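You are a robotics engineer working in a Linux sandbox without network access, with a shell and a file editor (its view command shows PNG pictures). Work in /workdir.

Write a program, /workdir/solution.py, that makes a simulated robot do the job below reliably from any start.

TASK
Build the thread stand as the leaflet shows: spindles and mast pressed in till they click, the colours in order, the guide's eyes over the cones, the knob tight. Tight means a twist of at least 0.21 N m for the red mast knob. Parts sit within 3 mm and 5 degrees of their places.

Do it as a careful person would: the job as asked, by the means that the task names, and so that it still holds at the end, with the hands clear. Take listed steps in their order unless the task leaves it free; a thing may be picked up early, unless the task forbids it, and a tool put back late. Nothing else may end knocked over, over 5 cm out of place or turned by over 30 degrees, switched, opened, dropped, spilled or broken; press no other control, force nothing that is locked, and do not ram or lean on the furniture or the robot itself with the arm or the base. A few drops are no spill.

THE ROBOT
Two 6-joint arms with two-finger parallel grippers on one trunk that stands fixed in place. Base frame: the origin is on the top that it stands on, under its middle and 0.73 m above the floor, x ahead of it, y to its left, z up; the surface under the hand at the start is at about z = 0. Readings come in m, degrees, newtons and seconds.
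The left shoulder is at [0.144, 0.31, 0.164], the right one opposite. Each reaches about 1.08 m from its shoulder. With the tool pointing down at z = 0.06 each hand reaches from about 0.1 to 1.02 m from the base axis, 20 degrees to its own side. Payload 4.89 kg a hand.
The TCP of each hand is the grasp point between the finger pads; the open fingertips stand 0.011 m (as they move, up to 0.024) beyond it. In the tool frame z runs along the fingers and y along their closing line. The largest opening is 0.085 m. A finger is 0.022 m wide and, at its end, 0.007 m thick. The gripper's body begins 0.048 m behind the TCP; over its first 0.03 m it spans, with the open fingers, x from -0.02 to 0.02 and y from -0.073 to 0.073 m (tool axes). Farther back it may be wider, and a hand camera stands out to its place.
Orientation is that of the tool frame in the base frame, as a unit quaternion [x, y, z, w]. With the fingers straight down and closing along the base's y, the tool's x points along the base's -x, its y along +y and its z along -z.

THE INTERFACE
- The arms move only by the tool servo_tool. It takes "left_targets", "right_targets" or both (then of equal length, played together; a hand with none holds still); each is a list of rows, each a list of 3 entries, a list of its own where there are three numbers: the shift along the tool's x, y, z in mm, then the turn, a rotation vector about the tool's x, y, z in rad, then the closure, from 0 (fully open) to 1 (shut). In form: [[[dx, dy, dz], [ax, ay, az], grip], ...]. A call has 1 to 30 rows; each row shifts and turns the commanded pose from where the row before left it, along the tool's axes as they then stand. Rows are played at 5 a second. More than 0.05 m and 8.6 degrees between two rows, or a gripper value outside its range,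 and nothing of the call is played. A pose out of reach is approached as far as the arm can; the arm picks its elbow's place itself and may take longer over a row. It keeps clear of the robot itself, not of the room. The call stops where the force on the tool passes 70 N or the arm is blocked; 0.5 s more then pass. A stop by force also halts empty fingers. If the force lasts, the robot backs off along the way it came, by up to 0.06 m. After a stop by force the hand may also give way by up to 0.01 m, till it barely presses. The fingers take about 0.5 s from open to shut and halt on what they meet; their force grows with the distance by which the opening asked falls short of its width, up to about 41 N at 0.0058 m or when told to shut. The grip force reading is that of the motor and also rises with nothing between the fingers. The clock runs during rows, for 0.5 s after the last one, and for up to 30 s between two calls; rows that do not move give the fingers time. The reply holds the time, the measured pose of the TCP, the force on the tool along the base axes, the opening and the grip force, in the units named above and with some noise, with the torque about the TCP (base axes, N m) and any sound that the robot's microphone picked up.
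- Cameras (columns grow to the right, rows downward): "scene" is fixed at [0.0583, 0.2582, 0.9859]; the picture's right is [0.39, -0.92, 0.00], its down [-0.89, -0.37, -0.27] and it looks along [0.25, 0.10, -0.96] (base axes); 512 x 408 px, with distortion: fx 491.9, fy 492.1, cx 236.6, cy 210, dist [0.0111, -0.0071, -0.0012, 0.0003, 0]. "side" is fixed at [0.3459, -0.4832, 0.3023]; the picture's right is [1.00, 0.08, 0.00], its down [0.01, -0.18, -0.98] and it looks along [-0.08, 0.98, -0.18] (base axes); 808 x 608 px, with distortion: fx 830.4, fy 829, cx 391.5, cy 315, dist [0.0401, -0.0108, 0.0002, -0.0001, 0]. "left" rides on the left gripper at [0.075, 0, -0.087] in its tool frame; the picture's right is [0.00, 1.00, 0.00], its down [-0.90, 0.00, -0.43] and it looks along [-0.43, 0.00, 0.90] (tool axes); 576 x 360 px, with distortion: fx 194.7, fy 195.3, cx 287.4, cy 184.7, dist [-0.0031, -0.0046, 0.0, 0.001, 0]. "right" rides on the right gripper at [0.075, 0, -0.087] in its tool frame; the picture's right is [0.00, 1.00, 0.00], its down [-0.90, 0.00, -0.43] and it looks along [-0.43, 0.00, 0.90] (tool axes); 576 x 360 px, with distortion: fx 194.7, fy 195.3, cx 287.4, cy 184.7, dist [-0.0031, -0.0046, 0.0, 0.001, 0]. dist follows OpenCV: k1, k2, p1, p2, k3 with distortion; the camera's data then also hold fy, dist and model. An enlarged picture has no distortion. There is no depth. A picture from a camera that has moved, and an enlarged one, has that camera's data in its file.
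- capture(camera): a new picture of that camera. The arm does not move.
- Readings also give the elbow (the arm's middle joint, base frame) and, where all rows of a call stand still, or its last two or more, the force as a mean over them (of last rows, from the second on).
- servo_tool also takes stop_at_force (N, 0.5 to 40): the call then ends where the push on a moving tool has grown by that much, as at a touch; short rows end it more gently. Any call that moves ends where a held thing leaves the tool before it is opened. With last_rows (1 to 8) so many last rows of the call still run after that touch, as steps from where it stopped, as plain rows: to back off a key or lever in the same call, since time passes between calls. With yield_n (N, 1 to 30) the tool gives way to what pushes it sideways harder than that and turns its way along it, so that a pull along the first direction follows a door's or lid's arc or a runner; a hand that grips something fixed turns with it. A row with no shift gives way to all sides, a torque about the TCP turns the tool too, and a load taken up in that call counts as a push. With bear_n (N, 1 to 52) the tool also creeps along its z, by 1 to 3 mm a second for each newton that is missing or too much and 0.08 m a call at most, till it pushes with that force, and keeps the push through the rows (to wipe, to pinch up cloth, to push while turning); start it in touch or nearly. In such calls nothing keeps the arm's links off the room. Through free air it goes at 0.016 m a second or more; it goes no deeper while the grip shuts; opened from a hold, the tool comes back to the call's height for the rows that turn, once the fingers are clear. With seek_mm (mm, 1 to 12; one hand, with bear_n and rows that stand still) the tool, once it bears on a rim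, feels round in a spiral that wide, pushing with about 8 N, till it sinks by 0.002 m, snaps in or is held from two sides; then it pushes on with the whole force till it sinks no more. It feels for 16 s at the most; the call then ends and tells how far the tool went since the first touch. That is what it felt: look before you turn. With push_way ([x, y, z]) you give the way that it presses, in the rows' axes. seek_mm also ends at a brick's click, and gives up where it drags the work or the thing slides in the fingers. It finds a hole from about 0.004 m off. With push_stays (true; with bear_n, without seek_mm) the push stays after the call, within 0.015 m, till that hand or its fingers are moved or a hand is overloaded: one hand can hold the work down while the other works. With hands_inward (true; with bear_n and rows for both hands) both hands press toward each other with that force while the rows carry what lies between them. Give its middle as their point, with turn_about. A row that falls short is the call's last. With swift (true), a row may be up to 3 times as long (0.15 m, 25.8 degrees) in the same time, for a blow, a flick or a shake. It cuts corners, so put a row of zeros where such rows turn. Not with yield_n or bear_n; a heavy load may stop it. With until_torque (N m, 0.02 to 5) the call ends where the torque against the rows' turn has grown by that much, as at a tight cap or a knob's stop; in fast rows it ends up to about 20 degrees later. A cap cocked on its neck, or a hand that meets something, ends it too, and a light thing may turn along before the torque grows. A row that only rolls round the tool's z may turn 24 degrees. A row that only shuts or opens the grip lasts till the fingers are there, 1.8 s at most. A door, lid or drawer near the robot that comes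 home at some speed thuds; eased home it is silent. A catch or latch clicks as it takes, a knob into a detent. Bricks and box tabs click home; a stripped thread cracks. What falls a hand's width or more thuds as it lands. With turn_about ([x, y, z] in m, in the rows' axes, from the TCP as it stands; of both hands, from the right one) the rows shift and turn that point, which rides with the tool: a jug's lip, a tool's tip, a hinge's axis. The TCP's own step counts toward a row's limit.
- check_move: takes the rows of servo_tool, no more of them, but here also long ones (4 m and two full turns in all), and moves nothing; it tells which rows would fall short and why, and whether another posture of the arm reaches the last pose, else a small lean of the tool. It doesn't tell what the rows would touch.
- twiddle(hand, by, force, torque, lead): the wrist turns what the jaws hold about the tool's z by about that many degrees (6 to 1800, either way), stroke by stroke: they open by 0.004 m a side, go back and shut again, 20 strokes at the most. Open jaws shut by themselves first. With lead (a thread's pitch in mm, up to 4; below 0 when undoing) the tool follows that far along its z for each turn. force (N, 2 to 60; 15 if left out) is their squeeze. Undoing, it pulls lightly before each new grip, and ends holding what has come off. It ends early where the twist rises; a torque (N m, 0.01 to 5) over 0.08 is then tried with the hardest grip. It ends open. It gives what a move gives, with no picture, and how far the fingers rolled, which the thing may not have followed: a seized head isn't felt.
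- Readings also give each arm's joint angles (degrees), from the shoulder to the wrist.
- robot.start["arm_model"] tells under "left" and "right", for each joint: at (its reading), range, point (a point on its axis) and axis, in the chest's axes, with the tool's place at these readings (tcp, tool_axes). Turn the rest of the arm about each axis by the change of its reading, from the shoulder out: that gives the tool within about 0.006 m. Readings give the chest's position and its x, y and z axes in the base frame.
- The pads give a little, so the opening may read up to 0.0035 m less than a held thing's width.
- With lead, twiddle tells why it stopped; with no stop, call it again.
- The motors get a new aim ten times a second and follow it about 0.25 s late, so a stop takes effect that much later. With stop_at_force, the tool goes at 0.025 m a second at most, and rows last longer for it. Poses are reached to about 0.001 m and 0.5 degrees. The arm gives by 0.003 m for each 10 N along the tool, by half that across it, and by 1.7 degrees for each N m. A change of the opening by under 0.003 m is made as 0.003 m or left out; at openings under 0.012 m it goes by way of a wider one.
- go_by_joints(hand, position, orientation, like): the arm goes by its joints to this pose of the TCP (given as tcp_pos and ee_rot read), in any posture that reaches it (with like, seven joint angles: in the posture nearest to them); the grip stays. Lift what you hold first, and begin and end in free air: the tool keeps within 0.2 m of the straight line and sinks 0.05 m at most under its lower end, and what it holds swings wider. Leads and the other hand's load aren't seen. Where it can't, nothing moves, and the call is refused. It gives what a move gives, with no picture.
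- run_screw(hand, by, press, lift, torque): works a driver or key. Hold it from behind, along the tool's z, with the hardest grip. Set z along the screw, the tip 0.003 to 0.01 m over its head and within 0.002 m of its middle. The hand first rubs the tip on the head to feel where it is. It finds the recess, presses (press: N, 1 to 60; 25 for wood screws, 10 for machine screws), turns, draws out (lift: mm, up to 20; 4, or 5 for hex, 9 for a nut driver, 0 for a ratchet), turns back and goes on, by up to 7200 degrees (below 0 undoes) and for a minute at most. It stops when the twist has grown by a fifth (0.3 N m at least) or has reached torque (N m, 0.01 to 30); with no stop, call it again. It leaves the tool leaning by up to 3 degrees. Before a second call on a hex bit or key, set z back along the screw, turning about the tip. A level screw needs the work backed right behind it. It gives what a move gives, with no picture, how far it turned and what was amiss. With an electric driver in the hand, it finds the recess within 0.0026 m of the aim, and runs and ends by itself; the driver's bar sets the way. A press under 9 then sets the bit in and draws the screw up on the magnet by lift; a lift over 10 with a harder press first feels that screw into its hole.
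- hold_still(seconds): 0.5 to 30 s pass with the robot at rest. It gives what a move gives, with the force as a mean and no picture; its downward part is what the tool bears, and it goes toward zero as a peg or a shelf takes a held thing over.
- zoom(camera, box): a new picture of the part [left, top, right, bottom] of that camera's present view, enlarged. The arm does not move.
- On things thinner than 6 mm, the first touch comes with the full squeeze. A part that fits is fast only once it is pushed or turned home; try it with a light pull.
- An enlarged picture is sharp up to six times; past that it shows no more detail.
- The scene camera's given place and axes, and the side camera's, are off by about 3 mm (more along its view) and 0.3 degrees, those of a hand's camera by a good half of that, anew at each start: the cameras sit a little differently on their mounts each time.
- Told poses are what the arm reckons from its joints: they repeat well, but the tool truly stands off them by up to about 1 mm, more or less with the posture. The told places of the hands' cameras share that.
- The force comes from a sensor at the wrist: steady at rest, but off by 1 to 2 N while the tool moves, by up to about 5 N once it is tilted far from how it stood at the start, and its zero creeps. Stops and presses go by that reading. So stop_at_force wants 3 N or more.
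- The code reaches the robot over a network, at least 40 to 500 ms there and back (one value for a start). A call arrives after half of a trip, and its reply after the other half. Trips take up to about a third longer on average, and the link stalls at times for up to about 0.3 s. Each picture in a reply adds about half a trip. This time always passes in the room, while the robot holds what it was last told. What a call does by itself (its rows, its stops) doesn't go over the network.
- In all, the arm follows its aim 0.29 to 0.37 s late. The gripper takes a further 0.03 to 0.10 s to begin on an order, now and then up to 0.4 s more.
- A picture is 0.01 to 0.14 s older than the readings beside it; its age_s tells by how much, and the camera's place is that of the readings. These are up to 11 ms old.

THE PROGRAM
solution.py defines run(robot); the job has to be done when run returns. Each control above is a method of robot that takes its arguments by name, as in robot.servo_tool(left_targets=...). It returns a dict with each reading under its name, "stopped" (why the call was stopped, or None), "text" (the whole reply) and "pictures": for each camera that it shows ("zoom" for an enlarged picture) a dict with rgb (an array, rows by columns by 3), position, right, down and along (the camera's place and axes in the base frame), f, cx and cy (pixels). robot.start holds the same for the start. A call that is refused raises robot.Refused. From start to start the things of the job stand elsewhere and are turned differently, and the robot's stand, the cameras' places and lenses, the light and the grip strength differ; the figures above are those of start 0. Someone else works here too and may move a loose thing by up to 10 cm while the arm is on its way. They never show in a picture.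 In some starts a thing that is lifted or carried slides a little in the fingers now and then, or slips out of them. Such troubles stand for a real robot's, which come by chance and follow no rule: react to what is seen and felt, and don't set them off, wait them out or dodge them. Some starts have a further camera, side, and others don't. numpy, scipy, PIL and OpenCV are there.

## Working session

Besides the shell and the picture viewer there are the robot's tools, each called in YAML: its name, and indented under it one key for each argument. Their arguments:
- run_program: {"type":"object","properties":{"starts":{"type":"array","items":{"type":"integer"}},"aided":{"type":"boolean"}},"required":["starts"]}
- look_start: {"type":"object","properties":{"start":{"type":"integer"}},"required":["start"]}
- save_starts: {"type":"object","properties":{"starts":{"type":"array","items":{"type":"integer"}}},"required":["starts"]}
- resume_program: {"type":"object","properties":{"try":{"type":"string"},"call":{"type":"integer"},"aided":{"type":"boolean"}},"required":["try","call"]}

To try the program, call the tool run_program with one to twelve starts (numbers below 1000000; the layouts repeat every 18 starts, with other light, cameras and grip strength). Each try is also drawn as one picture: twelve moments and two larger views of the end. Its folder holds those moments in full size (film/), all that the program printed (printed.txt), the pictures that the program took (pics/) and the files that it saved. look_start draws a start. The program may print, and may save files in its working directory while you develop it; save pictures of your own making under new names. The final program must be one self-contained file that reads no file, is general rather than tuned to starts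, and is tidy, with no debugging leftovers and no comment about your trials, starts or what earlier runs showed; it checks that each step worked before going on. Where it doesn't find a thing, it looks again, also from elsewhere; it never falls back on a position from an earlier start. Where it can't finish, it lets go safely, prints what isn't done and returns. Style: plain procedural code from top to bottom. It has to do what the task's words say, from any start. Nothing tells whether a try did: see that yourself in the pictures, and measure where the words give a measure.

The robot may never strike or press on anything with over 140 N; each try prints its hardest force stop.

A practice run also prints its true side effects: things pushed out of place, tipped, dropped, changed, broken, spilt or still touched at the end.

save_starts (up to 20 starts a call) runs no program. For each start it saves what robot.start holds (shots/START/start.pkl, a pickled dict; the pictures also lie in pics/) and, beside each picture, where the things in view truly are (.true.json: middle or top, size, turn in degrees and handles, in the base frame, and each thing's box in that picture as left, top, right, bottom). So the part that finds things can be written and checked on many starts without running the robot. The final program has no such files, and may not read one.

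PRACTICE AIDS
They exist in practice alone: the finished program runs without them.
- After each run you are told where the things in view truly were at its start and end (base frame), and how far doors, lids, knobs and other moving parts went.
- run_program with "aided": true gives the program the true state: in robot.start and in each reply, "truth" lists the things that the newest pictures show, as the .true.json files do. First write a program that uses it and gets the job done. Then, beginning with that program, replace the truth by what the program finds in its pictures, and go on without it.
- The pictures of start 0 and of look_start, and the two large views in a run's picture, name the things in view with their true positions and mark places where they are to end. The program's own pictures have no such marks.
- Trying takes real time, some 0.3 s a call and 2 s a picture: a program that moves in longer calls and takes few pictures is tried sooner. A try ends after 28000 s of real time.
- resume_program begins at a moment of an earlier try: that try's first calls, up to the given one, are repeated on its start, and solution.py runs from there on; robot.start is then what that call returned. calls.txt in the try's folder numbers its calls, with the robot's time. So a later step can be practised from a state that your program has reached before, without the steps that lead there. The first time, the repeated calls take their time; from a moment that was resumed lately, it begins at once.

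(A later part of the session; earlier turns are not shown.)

```bash
cd /workdir && cat src/40_arms.py src/50_paths.py
```

```text
# ---------------------------------------------------------------- the arms: kinematics and bodies

STATE = dict(robot=None, reading=None, arm={}, aim={}, opening={}, held={}, mount={})
THINGS = {}       # name -> dict(kind, T): everything known to stand on the table


def read_arm_model(start):
    for hand in HANDS:
        model = start["arm_model"][hand]
        p = np.array(model["point"])[[0, 1, 3, 4, 5, 6]]
        tcp, across = np.array(model["tcp"]), np.array(model["axis"][1])
        out = across * np.sign(across @ (p[1] - p[0]))
        STATE["arm"][hand] = dict(
            foot=p[0] + start["chest position"], side=np.sign(p[0][1]), shoulder=out @ (p[1] - p[0]),
            fore_offset=out @ (p[2] - p[0]), wrist_offset=out @ (p[4] - p[0]),
            upper=np.linalg.norm(np.cross(p[2] - p[1], out)), fore=np.linalg.norm(p[3] - p[2]),
            wrist=abs((p[5] - p[4]) @ np.array(model["axis"][5])),
            tool=(tcp - p[4]) @ np.array(model["tool_axes"])[:, 2],
            limits=np.array(model["range"])[[0, 1, 3, 4, 5, 6]] * DEG)


def joints(hand):
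    return np.array(STATE["reading"][hand + "_joint angles"])[[0, 1, 3, 4, 5, 6]] * DEG


def tool_pose(hand):
    r = STATE["reading"]
    return pose(r[hand + "_tcp_pos"], Rotation.from_quat(r[hand + "_ee_rot"]).as_matrix())


def arm_plane(arm, pan):
    """The level direction in which an arm points, and the one in which its shoulder sticks out."""
    heading = -arm["side"] * pan
    return (np.stack([np.cos(heading), np.sin(heading), 0 * pan], -1),
            arm["side"] * np.stack([np.sin(heading), -np.cos(heading), 0 * pan], -1))


def forward(hand, q):
    """Tool poses and link points for rows of joint angles."""
    arm, q = STATE["arm"][hand], np.atleast_2d(q)
    ahead, out = arm_plane(arm, q[:, 0])

    def way(angle):
        return np.sin(angle)[:, None] * ahead + np.cos(angle)[:, None] * Z

    pitch = q[:, 1] + q[:, 2] - q[:, 3]
    elbow = arm["foot"] + arm["upper"] * way(q[:, 1])
    wrist = elbow + arm["fore"] * way(q[:, 1] + q[:, 2])
    hinge = way(pitch + np.pi / 2)
    centre = wrist + arm["wrist_offset"] * out + arm["wrist"] * hinge
    z = np.cos(q[:, 4:5]) * out - np.sin(q[:, 4:5]) * way(pitch)
    x = -np.cos(q[:, 5:6]) * hinge + arm["side"] * np.sin(q[:, 5:6]) * np.cross(z, hinge)
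    T = np.tile(np.eye(4), (len(q), 1, 1))
    T[:, :3, :] = np.stack([x, np.cross(z, x), z, centre + arm["tool"] * z], 2)
    foot = arm["foot"] + 0 * out
    links = [(foot + 0.06 * out, foot + 0.16 * out, 0.064, 3),
             (foot + arm["shoulder"] * out, elbow + arm["shoulder"] * out, 0.056, 9),
             (elbow + 0.02 * out, elbow + 0.155 * out, 0.064, 4),
             (elbow + arm["fore_offset"] * out, wrist + arm["fore_offset"] * out, 0.047, 10),
             (wrist - 0.012 * out, wrist + arm["wrist_offset"] * out, 0.045, 5),
             (centre - (arm["wrist"] + 0.02) * hinge, centre, 0.044, 4),
             (centre - 0.02 * z, centre + 0.08 * z, 0.044, 4)]
    return T, links


def solve_joints(hand, T):
    """The joint angles, in the posture that the arms start in, for a tool pose; None if it is out of reach."""
    arm, z = STATE["arm"][hand], T[:3, 2]
    centre = T[:3, 3] - arm["tool"] * z - arm["foot"]
    level = np.hypot(centre[0], centre[1])
    if level < arm["wrist_offset"] + 0.02:
        return None
    pan = -arm["side"] * np.arctan2(centre[1], centre[0]) - np.arcsin(arm["wrist_offset"] / level)
    ahead, out = arm_plane(arm, pan)
    pitch = np.arctan2(-z @ ahead, -z[2])
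    hinge = np.cos(pitch) * ahead - np.sin(pitch) * Z
    wrist = centre - arm["wrist"] * hinge
    r, h = wrist @ ahead, wrist[2]
    cosine = (r * r + h * h - arm["upper"] ** 2 - arm["fore"] ** 2) / (2 * arm["upper"] * arm["fore"])
    if abs(cosine) > 1:
        return None
    elbow = np.arccos(cosine)
    lift = np.arctan2(r, h) - np.arctan2(arm["fore"] * np.sin(elbow), arm["upper"] + arm["fore"] * cosine)
    q = np.array([pan, lift, elbow, lift + elbow - pitch, np.arccos(np.clip(z @ out, -1, 1)),
                  np.arctan2(arm["side"] * T[:3, 0] @ np.cross(z, hinge), -T[:3, 0] @ hinge)])
    return q if within_limits(hand, q) else None


def safe_limits(hand):
    """The joints' ranges, kept off their ends and off the stretched arm and the straight wrist."""
    limits = STATE["arm"][hand]["limits"] + [4 * DEG, -4 * DEG]
    limits[2, 0], limits[4] = 20 * DEG, (20 * DEG, 160 * DEG)
    return limits


def within_limits(hand, q):
    limits = safe_limits(hand)
    return bool(((q >= limits[:, 0]) & (q <= limits[:, 1])).all())


def fingertip(opening):
    """How far the fingertips stand beyond the TCP; they swing forward as they close."""
    return np.sqrt(0.05715 ** 2 - (opening / 2 - 0.0052) ** 2) - 0.0328


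def gripper_balls(opening):
    """The gripper as balls (x, y, z, radius) in the tool frame."""
    half, tip = opening / 2 / MM, fingertip(opening) / MM
    low, high = np.array([half + 21, tip - 50]), np.array([min(55 + half / 3, 61), -63 - 0.55 * half])
    balls = [(0, 0, -120, 41), (0, 0, -142, 41), (82, 0, -99, 20), (52, 0, -120, 13),
             (-44, 0, -91, 17), (-44, 0, -111, 17)]
    for s in (-1, 1):
        balls += [(0, s * 13, -67, 20), (0, s * 22, -86, 22)]
        balls += [(0, s * y, z, 15) for share in (0.33, 0.66, 1) for y, z in [low + share * (high - low)]]
        for t in (-1, 1):
            balls += [(t * 9, s * (half + 3.5), tip - 2, 2.5), (t * 7, s * (half + 7), tip - 47, 12),
                      (t * 4, s * low[0], low[1], 11)]
            balls += [(t * 5, s * (half + 6.5), tip - back, 6.5) for back in (8, 19, 30)]
    return np.array(balls, float) * MM


def surface_balls(s):
    """Small balls all over a shape's blocks."""
    balls = []
    for frame, half, is_round in s["blocks"]:
        x, y, z = (np.linspace(-h, h, 2 + int(h / 0.009)) for h in half)
        a = np.linspace(0, 2 * np.pi, 4 + int(half[0] / 0.003), endpoint=False)
        rim = (np.stack([np.cos(a), np.sin(a)], 1) * half[0] if is_round else
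               [(u, v) for u in x for v in y if abs(u) == half[0] or abs(v) == half[1]])
        balls += list(apply(frame, [(u, v, w) for u, v in rim for w in z]))
    return np.c_[balls, np.full(len(balls), MM)]


def body_balls(hand, q, opening, load=None):
    """Centres (rows, balls, 3) and radii of an arm's balls, and the link that each belongs to.

    Links 0 to 6 run from the shoulder to the wrist; 7 is the gripper and 8 its load (kind, pose in the tool).
    """
    T, links = forward(hand, q)
    groups = [gripper_balls(opening)]
    if load is not None:
        balls = surface_balls(SHAPES[load[0]])
        groups.append(np.c_[apply(load[1], balls[:, :3]), balls[:, 3]])
    centres = [a[:, None] + np.linspace(0, 1, n)[:, None] * (b - a)[:, None] for a, b, _, n in links]
    centres += [g[:, :3] @ T[:, :3, :3].transpose(0, 2, 1) + T[:, None, :3, 3] for g in groups]
    radii = [np.full(n, r) for _, _, r, n in links] + [g[:, 3] for g in groups]
    return (np.concatenate(centres, 1), np.concatenate(radii),
            np.concatenate([np.full(len(r), i) for i, r in enumerate(radii)]))


def robot_blocks():
    """What of the robot never moves: the arms' feet, and the trunk with its pole."""
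    feet = [at(join(block(152, 152, 0, 100, True), block(124, 124, 100, 240, True)), *arm["foot"][:2] / MM)
            for arm in STATE["arm"].values()]
    pole = moved(block(42, 42, 0, 1000, True), pose((-0.008, 0, 0.1), turn(Y, -12.5 * DEG)))
    return join(*feet, block(112, 112, 0, 85, True), at(block(196, 60, 80, 110), -23), pole)["blocks"]


def block_gaps(centres, blocks):
    """The distance of each point to the nearest of these boxes and cylinders."""
    gaps = np.full(centres.shape[:-1], 1.0)
    for frame, half, is_round in blocks:
        d = np.abs((centres - frame[:3, 3]) @ frame[:3, :3])
        if is_round:
            a, b, c = np.hypot(d[..., 0], d[..., 1]) - half[0], -1.0, d[..., 2] - half[2]
        else:
            a, b, c = d[..., 0] - half[0], d[..., 1] - half[1], d[..., 2] - half[2]
        outside = np.sqrt(np.maximum(a, 0) ** 2 + np.maximum(b, 0) ** 2 + np.maximum(c, 0) ** 2)
        gaps = np.minimum(gaps, outside + np.minimum(np.maximum(np.maximum(a, b), c), 0))
    return gaps


def ball_gaps(centres, radii, others, other_radii):
    """For each row, the least gap between two sets of balls."""
    squares = ((centres ** 2).sum(-1)[:, :, None] + (others ** 2).sum(-1)[:, None]
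               - 2 * centres @ others.transpose(0, 2, 1))
    return (np.sqrt(np.maximum(squares, 0)) - radii[:, None] - other_radii).min((1, 2))


# ---------------------------------------------------------------- clearance and paths

ROOM = dict(wall=None, cameras=[])
RANDOM = np.random.default_rng(0)


class Trouble(Exception):
    """A step did not work out as planned."""


def other(hand):
    return HANDS[hand == "left"]


def placed_shape(name):
    return moved(SHAPES[THINGS[name]["kind"]], THINGS[name]["T"])


def standing(skip=()):
    """The names of the things that stand somewhere and are in no hand."""
    held = [load["name"] for load in STATE["held"].values()]
    return [name for name in THINGS if name not in skip and name not in held and THINGS[name]["T"] is not None]


def room_blocks():
    blocks = [(pose(-Z), np.array([3, 3, 1.0]), False)] + [(pose(p), np.full(3, 0.06), True) for p in ROOM["cameras"]]
    if ROOM["wall"] is not None:
        blocks.append((pose(Y * (ROOM["wall"] + 0.995)), np.array([3, 1, 3.0]), False))
    return blocks


def load_of(hand):
    load = STATE["held"].get(hand)
    return load and (THINGS[load["name"]]["kind"], load["grip"])


def setting(hand, skip=(), alone=False, **changes):
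    """Everything that a clearance check needs; alone leaves out the other arm."""
    o = other(hand)
    centres, radii, _ = body_balls(o, joints(o), STATE["opening"][o], load_of(o))
    blocks = room_blocks() + [b for name in standing(skip) for b in placed_shape(name)["blocks"]]
    return dict(dict(hand=hand, opening=STATE["opening"][hand], load=load_of(hand), blocks=blocks,
                     neighbour=None if alone else (centres, radii)), **changes)


def clearance(scene, q):
    """For each row of joint angles, the least room to spare around the arm, its gripper and its load."""
    centres, radii, link = body_balls(scene["hand"], q, scene["opening"], scene["load"])
    room = (block_gaps(centres, scene["blocks"]) - radii).min(1)
    outer, inner, hand = link >= 2, link <= 1, link >= 7
    spare = np.where(link == 8, 0.002, 0.014)
    room = np.minimum(room, (block_gaps(centres[:, outer], robot_blocks()) - (radii + spare)[outer]).min(1))
    room = np.minimum(room, ball_gaps(centres[:, link >= 5], (radii + spare)[link >= 5], centres[:, inner], radii[inner]))
    room = np.minimum(room, ball_gaps(centres[:, hand], radii[hand], centres[:, link == 3], radii[link == 3]) - 0.01)
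    if scene["neighbour"] is not None:
        room = np.minimum(room, ball_gaps(centres, radii + spare, *scene["neighbour"]))
    return room


def straight(hand, *poses, step=0.012):
    """Joint angles along straight lines through tool poses; None if a piece is out of reach."""
    path = [solve_joints(hand, poses[0])]
    for A, B in zip(poses, poses[1:]):
        n = 1 + int(max(distance(A, B) / step, np.linalg.norm(rotvec(A[:3, :3].T @ B[:3, :3])) * 0.15 / step))
        path += [solve_joints(hand, between(A, B, (i + 1) / n)) for i in range(n)]
    if any(q is None for q in path) or np.abs(np.diff(path, axis=0)).max(initial=0) > 25 * DEG:
        return None


def sweep(q0, q1):
    """Joint angles from q0 to q1 in steps of about a centimetre at the hand."""
    n = 1 + int(np.linalg.norm((q1 - q0) * [0.7, 0.7, 0.6, 0.4, 0.4, 0.12]) / 0.014)
    return np.linspace(q0, q1, n + 1)


def is_clear(scene, path, margin):
    return all(clearance(scene, piece).min() >= margin for piece in (path[len(path) // 8::6], path) if len(piece))


def path_length(hand, path):
    return np.linalg.norm(np.diff(forward(hand, path)[0][:, :3, 3], axis=0), axis=1).sum()


def way_out(scene, q, margin):
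    """A short way from q to where there is this much room, which never comes nearer to things than it starts."""
    hand, room = scene["hand"], clearance(scene, q)[0]
    best, T = (room, np.array([q])), forward(hand, q)[0][0]
    outward = unit((T[:3, 3] - STATE["arm"][hand]["foot"]) * [1, 1, 0])
    for far in (0.02, 0.04, 0.07, 0.11, 0.16):
        for way in (Z, -T[:3, 2], unit(Z + outward), outward, unit(Z - Y), unit(Z - X), unit(Z - outward)):
            if best[0] >= margin:
                return best
            path = straight(hand, T, shifted(T, far * way))
            rooms = clearance(scene, path) if path is not None else [-1]
            if min(rooms) >= min(room, 0.004) - MM and rooms[-1] > best[0] + 2 * MM:
                best = rooms[-1], path
    return best


def search_path(scene, q0, q1, margin):
    """Grows a tree from each end till the two meet, then cuts the corners."""
    limits = safe_limits(scene["hand"])
    low = np.maximum(np.minimum(q0, q1) - 0.7, limits[:, 0])
    high = np.minimum(np.maximum(q0, q1) + 0.7, limits[:, 1])
    trees = [[[q0]], [[q1]]]
    for attempt in range(300):
        goal, branches = RANDOM.uniform(low, high), [None, None]
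        for side in (attempt % 2, 1 - attempt % 2):
            branch = min(trees[side], key=lambda b: np.linalg.norm((b[-1] - goal) * [1, 1, 1, 0.6, 0.6, 0.2]))
            steps = sweep(branch[-1], goal)[::2]
            blocked = np.flatnonzero(clearance(scene, steps) < margin)
            if len(blocked) and blocked[0] < 4:
                break
            goal = steps[blocked[0] - 2] if len(blocked) else goal
            branches[side] = branch + [goal]
            trees[side].append(branches[side])
        if None not in branches and np.allclose(branches[0][-1], branches[1][-1]):
            corners = branches[0] + branches[1][-2::-1]
            path = np.vstack([sweep(a, b) for a, b in zip(corners, corners[1:])])
            for _ in range(25):
                i, j = np.sort(RANDOM.integers(len(path), size=2))
                if is_clear(scene, sweep(path[i], path[j]), margin):
                    path = np.vstack([path[:i], sweep(path[i], path[j]), path[j + 1:]])
            return path
    return None


def plan_path(scene, q0, q1):
    """Joint angles along a clear way: straight if it can be, else over the things, else around them."""
    hand = scene["hand"]
    T0, T1 = forward(hand, [q0, q1])[0]
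    direct = straight(hand, T0, T1) if distance(T0, T1) < 0.15 else None
    ends = clearance(scene, [q0, q1]).min()
    if direct is not None and is_clear(scene, direct, np.clip(ends - 2 * MM, min(ends, 3 * MM) - 1e-4, 0.015)):
        return direct
    for wish in (0.02, 0.008):
        (room0, first), (room1, last) = way_out(scene, q0, wish), way_out(scene, q1, wish)
        margin = min(room0, room1, wish) - MM
        if margin < 0:
            return None
        a, b = first[-1], last[-1]
        ends = forward(hand, [a, b])[0]
        ways = [[a, b]]
        for height in np.arange(min(ends[:, 2, 3]) + 0.04, 0.56, 0.05):
            for bulge in (0, 0.08):
                raised = [solve_joints(hand, shifted(T, Z * max(height - T[2, 3], 0) + bulge * unit(
                    (T[:3, 3] - STATE["arm"][hand]["foot"]) * [1, 1, 0]))) for T in ends]
                if raised[0] is not None and raised[1] is not None:
                    ways.append([a, *raised, b])
        paths = (np.vstack([sweep(u, v) for u, v in zip(way, way[1:])]) for way in ways)
        path = next((p for p in paths if is_clear(scene, p, margin)), None)
        if path is None:
            path = search_path(scene, a, b, margin)
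        if path is not None:
            return np.vstack([first, path, last[::-1]])
    return None


# ---------------------------------------------------------------- moving

def call(control, **arguments):
    reply = getattr(STATE["robot"], control)(**arguments)
    if "t" in reply:
        STATE["reading"] = reply
    return reply


def rows_along(hand, poses, start):
    rows, closure = [], float(np.clip(1 - STATE["opening"][hand] / 0.085, 0, 1))
    if hand in STATE["held"]:
        closure = STATE["held"][hand]["closure"]
    for A, B in zip([start] + list(poses), poses):
        step = inverse(A) @ B
        rows.append([(step[:3, 3] / MM).tolist(), rotvec(step[:3, :3]).tolist(), closure])
    return rows


def play(hand, poses, **options):
    """Sends the tool through poses, one a row; returns the last reply."""
    rows = rows_along(hand, poses, tool_pose(hand))
    for first in range(0, len(rows), 30):
        reply = call("servo_tool", **{hand + "_targets": rows[first:first + 30]}, **options)
        if reply["stopped"]:
            break
    return reply


def follow(hand, path, goal):
    """Plays a path of joint angles, easing in and out."""
    T = forward(hand, path)[0]
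    spin = Rotation.from_matrix(T[:-1, :3, :3].transpose(0, 2, 1) @ T[1:, :3, :3]).magnitude()
    cost = np.maximum.reduce([np.linalg.norm(np.diff(T[:, :3, 3], axis=0), axis=1) / 0.036, spin / (7.5 * DEG),
                              np.abs(np.diff(path, axis=0)).max(1) / (10 * DEG)])
    marks = np.r_[0, np.cumsum(cost + 1e-9)]
    weights = np.r_[0.35, 0.7, np.ones(int(np.ceil(max(marks[-1] - 2.1, 0)))), 0.7, 0.35]
    stops = np.cumsum(weights) / weights.sum() * marks[-1]
    poses = list(forward(hand, np.stack([np.interp(stops, marks, angle) for angle in path.T], 1))[0])
    reply = play(hand, poses[:-1] + [goal])
    if reply["stopped"] or distance(tool_pose(hand), goal) > 0.006:
        raise Trouble(f"the {hand} arm did not get through ({reply['stopped']})")


def travel(hand, goal, skip=()):
    """Takes the tool to a pose along a clear way."""
    q0, q1 = solve_joints(hand, tool_pose(hand)), solve_joints(hand, goal)
    path = None if q1 is None else plan_path(setting(hand, skip), joints(hand) if q0 is None else q0, q1)
    if path is None:
        raise Trouble(f"no clear way for the {hand} arm")
    follow(hand, path, goal)


def slide(hand, goal, step=0.02, **options):
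    """Takes the tool straight to a pose, in rows of at most this length."""
    start = tool_pose(hand)
    angle = np.linalg.norm(rotvec(start[:3, :3].T @ goal[:3, :3]))
    n = 1 + int(max(distance(start, goal) / step, angle / (5 * DEG)))
    return play(hand, [between(start, goal, (i + 1) / n) for i in range(n)], **options)


def set_fingers(hand, opening):
    STATE["opening"][hand] = opening
    return play(hand, [tool_pose(hand)])
```

```bash
cd /workdir && cat src/60_looking.py src/70_grips.py; cat dev/tools.py dev/aid.py dev/lay.py dev/off.py dev/feas.py dev/x7.py lg.sh
```

```text
# ---------------------------------------------------------------- looking

HAND_CAMERA = {}     # each hand camera's place in its tool frame, and its lens


def read_cameras(start):
    for name, picture in start["pictures"].items():
        view = make_view(picture)
        if name in HANDS:
            HAND_CAMERA[name] = dict(view, camera=inverse(tool_pose(name)) @ view["told"])
            STATE["mount"][name] = np.eye(4)
        else:
            ROOM["cameras"].append(view["told"][:3, 3])


def hand_view(hand, T):
    """What the hand's camera would be with the tool at T, without a picture."""
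    return dict(HAND_CAMERA[hand], camera=T @ HAND_CAMERA[hand]["camera"] @ STATE["mount"][hand], mask=None, hiders=[])


def gripper_solids(T, opening):
    half, tip = opening / 2 / MM, fingertip(opening) / MM
    pieces = [prism(rectangle(42, 60), -85, -47)]
    for s in (-1, 1):
        pieces += [at(prism(rectangle(24, 15), tip - 42, tip + 1), 0, s * (half + 7)),
                   at(prism(rectangle(40, 40), tip - 80, tip - 37), 0, s * (half + 18))]
    return moved(join(*pieces), T)["solids"]


def mask_arms(view, camera):
    """Marks what the arms hide in a view; a hand's own gripper hides only what lies behind it."""
    view["mask"] = np.zeros(view["image"].shape[:2], np.uint8)
    for hand in HANDS:
        centres, radii, link = body_balls(hand, joints(hand), STATE["reading"][hand + "_width"])
        pixels, depth = project(view, centres[0])
        if hand == camera:
            view["hiders"] = gripper_solids(tool_pose(hand), STATE["reading"][hand + "_width"])
            depth[link >= 5] = 0
        for centre, radius, away in zip(centres[0], radii, depth):
            if away > radius + 0.01:
                rim = project(view, centre + radius * BALL)[0]
                cv2.fillConvexPoly(view["mask"], cv2.convexHull(np.clip(rim, -9999, 9999).astype(np.int32)), 1)
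    view["hiders"] = view["hiders"] + ROBOT_SOLIDS


BALL = unit(np.random.default_rng(1).normal(size=(60, 3)))
ROBOT_SOLIDS = []


def take(camera, box=None):
    """A new view from a camera, or of a part of its picture, enlarged."""
    if box is None:
        picture = call("capture", camera=camera)["pictures"][camera]
    else:
        picture = call("zoom", camera=camera, box=[int(round(v)) for v in box])["pictures"]["zoom"]
    view = make_view(picture, STATE["mount"].get(camera, np.eye(4)))
    mask_arms(view, camera)
    return view


def take_close(hand, points, border=0.012):
    """An enlarged view from a hand's camera that holds these points."""
    view = hand_view(hand, tool_pose(hand))
    pixels, depth = project(view, np.asarray(points))
    size = view["size"]
    low, high = np.clip(pixels.min(0), 0, size), np.clip(pixels.max(0), 0, size)
    extent = high - low + 2 * border * view["f"] / max(np.median(depth), 0.05)
    half = size / 2 * np.clip((extent / size).max(), 1 / 6, 1)
    middle = np.clip((low + high) / 2, half, size - half)
    return take(hand, [*(middle - half), *(middle + half)])


def corners_of(s):
    return surface_balls(s)[:, :3]


def fit_mount(s, T, views, mount, reaches=(6, 4, 2.5, 1.5, 1, 0.7, 0.6)):
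    """Finds how a hand camera truly sits from views of one thing; returns the mount and the thing's pose."""
    prior = np.diag(1 / (np.array([30, 30, 0.5, 0.15, 0.15, 10, 2, 2, 2, 0.2, 0.2, 0.2]) * np.tile(np.repeat([MM, DEG], 3), 2)) ** 2)
    first = T
    for reach in np.repeat(reaches, 3):
        H = prior.copy()
        g = -prior @ np.r_[T[:3, 3] - first[:3, 3], rotvec(T[:3, :3] @ first[:3, :3].T), mount[:3, 3], rotvec(mount[:3, :3])]
        for view in views:
            view["camera"] = camera = view["told"] @ mount
            points, tangents, _ = visible_edges(view, moved(s, T))
            if len(points):
                gradients, misfit = edge_terms(view, points, tangents, reach * MM)
                own = gradients @ camera[:3, :3]
                J = np.hstack([gradients, np.cross(points - T[:3, 3], gradients),
                               -own, -np.cross(apply(inverse(camera), points), own)])
                H, g = H + J.T @ J, g + J.T @ misfit
        step = np.linalg.solve(H, g)
        T, mount = twisted(T, step[:6]), twisted(mount, step[6:])
    for view in views:
        view["camera"] = view["told"] @ mount
    return mount, T


# ---------------------------------------------------------------- choosing grips
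# Per kind, in mm: where on it the fingers take it, how low they reach, its width there, the opening before the
# grip, its top, how far it is lifted to be free, and the turn (degrees) that leaves it the same.

GRIPS = {
    "base": dict(y=MAST_Y, floor=19, width=25, opening=45, top=42, lift=8, same=360, yaws=(0, 180)),
    "spindle": dict(y=0, floor=58, width=10, opening=30, top=90, lift=40, same=15, yaws=range(0, 360, 15)),
    "holder": dict(y=0, floor=6, width=34, opening=54, top=36, lift=30, same=15, yaws=range(0, 360, 15)),
    "cone": dict(y=0, floor=66, width=44, opening=64, top=108, lift=30, same=15, yaws=range(0, 360, 15)),
    "mast": dict(y=0, floor=172, width=14, opening=34, top=228, lift=40, same=90, yaws=range(0, 360, 90)),
    "guide": dict(y=0, floor=3, width=25, opening=45, top=18, lift=30, same=360, yaws=(90, 270)),
    "knob": dict(y=0, floor=4, width=30, opening=50, top=20, lift=30, same=15, yaws=range(0, 360, 15)),
}
TILTS = (0, 15, 30, -15, 45, -30)
DOWN = np.diag([-1.0, 1, -1])


def spin(degrees):
    return pose(rotation=turn(Z, degrees * DEG))


def tool_on(kind, yaw, tilt):
    """The tool's pose in a part's frame for a grip that is turned about the part's axis and tilted off it."""
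    g, sine, cosine = GRIPS[kind], abs(np.sin(tilt * DEG)), np.cos(tilt * DEG)
    depth = 4 + 8 * sine
    point = np.array([0, g["y"], g["floor"] + depth * cosine + 11 * sine]) * MM
    return (pose(point, turn(Z, yaw * DEG) @ turn(Y, tilt * DEG) @ DOWN)
            @ pose(Z * (depth * MM - fingertip(g["width"] * MM))))


def backed(kind, T):
    """The tool's pose drawn back from a grip till the fingers are well clear of the part."""
    return T @ pose(-Z * (GRIPS[kind]["top"] - GRIPS[kind]["floor"] + 30) * MM)


def room_along(scene, *poses):
    path = straight(scene["hand"], *poses, step=0.025)
    return -1.0 if path is None else clearance(scene, path).min()


def room_at_grip(scene, kind, T, rise):
    """The least room for the open fingers between a grip and its backed pose, and for the closed ones above it."""
    g = GRIPS[kind]
    room = room_along(dict(scene, opening=g["opening"] * MM, load=None), backed(kind, T), T)
    if room < 0:
        return room
    return min(room, room_along(dict(scene, opening=g["width"] * MM, load=None), T, shifted(T, Z * rise)))


def room_cost(room):
    return np.inf if room < 2.5 * MM else max(0.016 - room, 0) ** 2 / 0.008 ** 2


def ways_to_carry(name, goal, rise, tilts=TILTS, hands=HANDS, skip=()):
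    """The ways to take a thing and to lower it by rise to the goal, as (cost, hand, grip, goal), best first."""
    kind, T = THINGS[name]["kind"], THINGS[name]["T"]
    g, ways = GRIPS[kind], []
    for hand in hands:
        scene, costs = setting(hand, [name, *skip], alone=True), {}
        for tilt in tilts:
            toll = abs(tilt) / 30 + 0.3 * (tilt < 0) + 0.8 * (hand != "left")
            if ways and toll > min(way[0] for way in ways):
                continue
            for yaw in g["yaws"]:
                tool = tool_on(kind, yaw, tilt)
                cost = toll + room_cost(room_at_grip(scene, kind, T @ tool, g["lift"] * MM))
                for extra in range(0, 360, g["same"]) if cost < np.inf else ():
                    key = ((yaw + extra) % 360, tilt)
                    if key not in costs:
                        costs[key] = room_cost(room_at_grip(scene, kind, goal @ spin(extra) @ tool, rise))
                    if costs[key] < np.inf:
                        rolls = [solve_joints(hand, A @ tool)[5] for A in (T, goal @ spin(extra))]
                        effort = (abs(rolls[0] - joints(hand)[5]) + abs(rolls[1] - rolls[0])) / 30
                        ways.append((cost + costs[key] + effort, hand, inverse(tool), goal @ spin(extra)))
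    return sorted(ways, key=lambda way: way[0])
import json,glob,pickle,sys,time,numpy as np,cv2
from PIL import Image
src=''.join(open(f).read() for f in sorted(glob.glob('/workdir/src/*.py')))
exec(compile(src,'/tmp/all_src.py','exec')); open('/tmp/all_src.py','w').write(src)
def load(f):
    c=json.load(open(f.replace('.png','.json')))
    for k in('position','right','down','along'): c[k]=np.array(c[k])
    c['rgb']=np.array(Image.open(f).convert('RGB')); return c
def overlay(view,items,k=1.0,others=(),label=None,crop=False):
    im=cv2.resize(np.clip(view['image'],0,255).astype('u1'),None,fx=k,fy=k,interpolation=cv2.INTER_CUBIC)
    allp=[]
    for s,T in items:
        p,t,_=visible_edges(view,moved(s,T),others)
        if not len(p): continue
        u,n,sc=edge_pixels(view,p,t); off,pw=seek_edges(view,u,n,max(1,.5e-3*np.median(sc))); allp.append(u)
        for a,o,w in zip(u,off,pw):
            ok=w>2 and abs(o)<max(1,.5e-3*np.median(sc))
            cv2.circle(im,tuple(np.round(((a+.5)*k-.5)*16).astype(int).tolist()),14,(0,255,0) if ok else (255,0,255),-1,cv2.LINE_AA,4)
    if label: cv2.putText(im,label,(4,14),0,.45,(255,255,0),1,cv2.LINE_AA)
    return im
def sheet(ims,cols,w,out='/workdir/v/a.png'):
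    ims=[cv2.resize(i,(w,int(i.shape[0]*w/i.shape[1])),interpolation=cv2.INTER_AREA if i.shape[1]>w else cv2.INTER_CUBIC) for i in ims]
    rows=[ims[i:i+cols] for i in range(0,len(ims),cols)]
    W=np.zeros((sum(max(i.shape[0] for i in r) for r in rows),w*cols,3),'u1');y=0
    for r in rows:
        for j,i in enumerate(r): W[y:y+i.shape[0],j*w:(j+1)*w]=i
        y+=max(i.shape[0] for i in r)
    Image.fromarray(W).save(out)
def P(x,y,z,yaw=0): return pose((x,y,z),turn(Z,yaw*DEG))
def show(T): return f"({T[0,3]*1e3:.1f},{T[1,3]*1e3:.1f},{T[2,3]*1e3:.1f}) yaw {yaw_of(T)/DEG:.1f} lean {lean_of(T)/DEG:.1f}"
def revive(v):
    v=dict(v); im=v['image'].astype('f4')+.5; v['image']=im; v['gx'],v['gy']=cv2.Scharr(im,-1,1,0)/32,cv2.Scharr(im,-1,0,1)/32; return v


# ---- dev helpers (aided)
import pickle, time
KIND={'thread stand base':'base','black cone holder':'holder','steel spindle':'spindle','square mast':'mast','white thread guide':'guide','red mast knob':'knob','spindle block':'rack','pink thread cone':'cone','cream thread cone':'cone','teal thread cone':'cone'}
def P(x,y,z,yaw=0): return pose((x,y,z),turn(Z,yaw*DEG))
def show(T): return f"({T[0,3]*1e3:.1f},{T[1,3]*1e3:.1f},{T[2,3]*1e3:.1f}) yaw {yaw_of(T)/DEG:.1f} lean {lean_of(T)/DEG:.1f}"
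def truth_things(truth):
    out={};n={}
    for t in truth:
        k=KIND.get(t['name']);c=t['centre']
        if not k: continue
        T=P(c[0],c[1],c[2]-t['size'][2]/2,t['yaw'])
        if k=='guide': T=T@pose((0,.0295,0))
        if k in('rack',): T=T@P(0,0,0,90)
        name=t['name'].split()[0] if k=='cone' else k
        if k in('holder','spindle'):
            if any(distance(T,o['T'])<.004 for o in out.values() if o['kind']==k): continue
            n[k]=n.get(k,0)+1; name=f'{k} {n[k]}'
        out[name]=dict(kind=k,T=T)
    return out
def tool(p,yaw=0,tilt=0): return pose(p,turn(Z,yaw*DEG)@turn(Y,tilt*DEG)@np.diag([-1.,1,-1]))
KNOWN=('t:','left_','right_','chest','left joints','right joints')
def rep(h,tag=''):
    r=STATE['reading']; ex=[l for l in r['text'].split('\n') if not l.startswith(KNOWN)]
    print(f"{tag} t{r['t']} p{r[h+'_tcp_pos']} F{r[h+'_ft_force']} M{r[h+'_wrist_torque']} w{r[h+'_width']} g{r[h+'_grasp_force']}",ex if ex else '')
def tr(cam,*words):
    r=call('capture',camera=cam)
    for t in r.get('truth',[]):
        if any(w in t['name'] for w in words): print('   T',t['name'],t['centre'],t['yaw'],t['tilt'],{k:v for k,v in t.items() if k not in('name','centre','yaw','tilt','size','box','foot_top_z')} or '')
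def dev_start(robot):
    STATE.update(robot=robot,reading=robot.start); read_arm_model(robot.start); read_cameras(robot.start)
    for h in HANDS: STATE['opening'][h]=.085
    tru=robot.start['truth']
    if isinstance(tru,dict): tru=sum([v if isinstance(v,list) else v['things'] for v in tru.values()],[])
    THINGS.update(truth_things(tru))
    drum=[t for t in tru if t['name']=='red drum'][0]['centre']; ROOM['wall']=drum[1]+.75
    SHAPES['leaf']=moved(at(block(420,100,0,305),0,50),pose((0,-.0965,0),turn(X,-30*DEG)))
    L=[t for t in tru if 'leaflet' in t['name']]
    THINGS['leaf']=dict(kind='leaf',T=P(*L[0]['centre'][:2],0,L[0]['yaw']) if L else P(.62,drum[1]+.4,0,-90))
def layout(s):
    out=[]
    for c in ('scene','side','left','right'):
        try: d=json.load(open(f'/workdir/shots/{s}/pics/000_{c}.true.json'))
        except FileNotFoundError: continue
        for t in (d if isinstance(d,list) else d['things']):
            if not any(o['name']==t['name'] and o['centre']==t['centre'] for o in out): out.append(t)
    return out
exec(open('/workdir/dev/tools.py').read()); exec(open('/workdir/dev/lay.py').read()); exec(open('/workdir/dev/aid.py').read())
def setup(s):
    st=pickle.load(open(f'/workdir/shots/{s}/start.pkl','rb')); THINGS.clear(); ROOM['cameras'].clear(); STATE['held'].clear()
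    STATE.update(reading=dict(st)); read_arm_model(st); read_cameras(st)
    for h in HANDS: STATE['opening'][h]=.085
    tru=layout(s); THINGS.update(truth_things(tru))
    if 'rack' not in THINGS: THINGS['rack']=dict(kind='rack',T=THINGS['mast']['T']@P(0,0,-.01,90)@P(-RACK_X[3]*MM,0,0))
    drum=[t for t in tru if t['name']=='red drum'][0]['centre']; ROOM['wall']=drum[1]+.75
    SHAPES['leaf']=moved(at(block(420,100,0,305),0,50),pose((0,-.0965,0),turn(X,-30*DEG))); SHAPES['tub']=disc(48,0,48,52)
    L=[t for t in tru if 'leaflet' in t['name']]
    THINGS['leaf']=dict(kind='leaf',T=P(*L[0]['centre'][:2],0,L[0]['yaw']) if L else P(.62,drum[1]+.4,0,-90))
    THINGS['leaf2']=dict(kind='leaf',T=P(.6,drum[1]-.2,0,-90))
    THINGS['drum']=dict(kind='tub',T=P(*drum[:2],0)); THINGS['tape']=dict(kind='tub',T=P(drum[0]-.135,drum[1],0))
    return st
exec(open('/workdir/dev/off.py').read())
TILTS=(0,15,30,-15,45,60,-30)
for g in GRIPS.values(): g['lift']=60
def room_cost(room): return np.inf if room<2.5*MM else max(.006-room,0)/.003
for s in map(int,sys.argv[1:]):
    setup(s); B=THINGS['base']['T']; out=[]
    sp=sorted([n for n in THINGS if n.startswith('spindle')],key=lambda n:THINGS[n]['T'][0,3])
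    order=sorted(range(3),key=lambda i:-np.linalg.norm(apply(B,(SOCKET_X[i]*MM,SOCKET_Y*MM,0))[:2]-[.06,.42]))
    steps=[(sp[k],(SOCKET_X[i],SOCKET_Y,16),60) for k,i in enumerate(order)]+[(f'holder {i+1}',(SOCKET_X[i],SOCKET_Y,34),110) for i in order]+[(('pink','cream','teal')[i],(SOCKET_X[i],SOCKET_Y,38),110) for i in order]+[('mast',(0,MAST_Y,16),70),('guide',(0,MAST_Y,216),70),('knob',(0,MAST_Y,234),50)]
    for n,p,rise in steps:
        goal=B@pose(np.array(p)*MM); r=''
        if n not in THINGS: out.append(n+':missing'); continue
        for h in HANDS:
            w=ways_to_carry(n,goal,rise*MM,(0,) if n=='knob' else TILTS,(h,),skip=['mast'] if n in('knob','guide') else [])
            r+=f"{h[0].upper()}{round(180-lean_of(w[0][2])/DEG)}" if w else '--'
        out.append(f'{n[:2]}:{r:6}'); THINGS[n]['T']=goal
    print(f'{s:2}',' '.join(out),flush=True)
def slim(v): return {a:(v[a].astype('u1') if a=='image' else v[a]) for a in v if a not in('gx','gy')}
def run(robot):
    STATE.update(robot=robot,reading=robot.start); read_arm_model(robot.start); read_cameras(robot.start)
    for h in HANDS: STATE['opening'][h]=.085
    views=[]
    for c,p in robot.start['pictures'].items():
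        v=make_view(p); mask_arms(v,c); views.append(dict(slim(v),name=c,tool=tool_pose(c) if c in HANDS else None))
    for h in HANDS:
        T=tool_pose(h); T=shifted(T,Z*max(.34-T[2,3],0)); slide(h,T,.035)
        for roll in (115,-115,0):
            travel(h,T@spin(roll)); views.append(dict(slim(take(h)),name=h,tool=tool_pose(h)))
    pickle.dump(views,open('log.pkl','wb'))
#!/bin/bash
sed -e 's/; the commanded pose now.*//' -e 's/the force on the tool changed by as much as was asked/FORCE/' $1/printed.txt | cut -c1-${2:-170}
```

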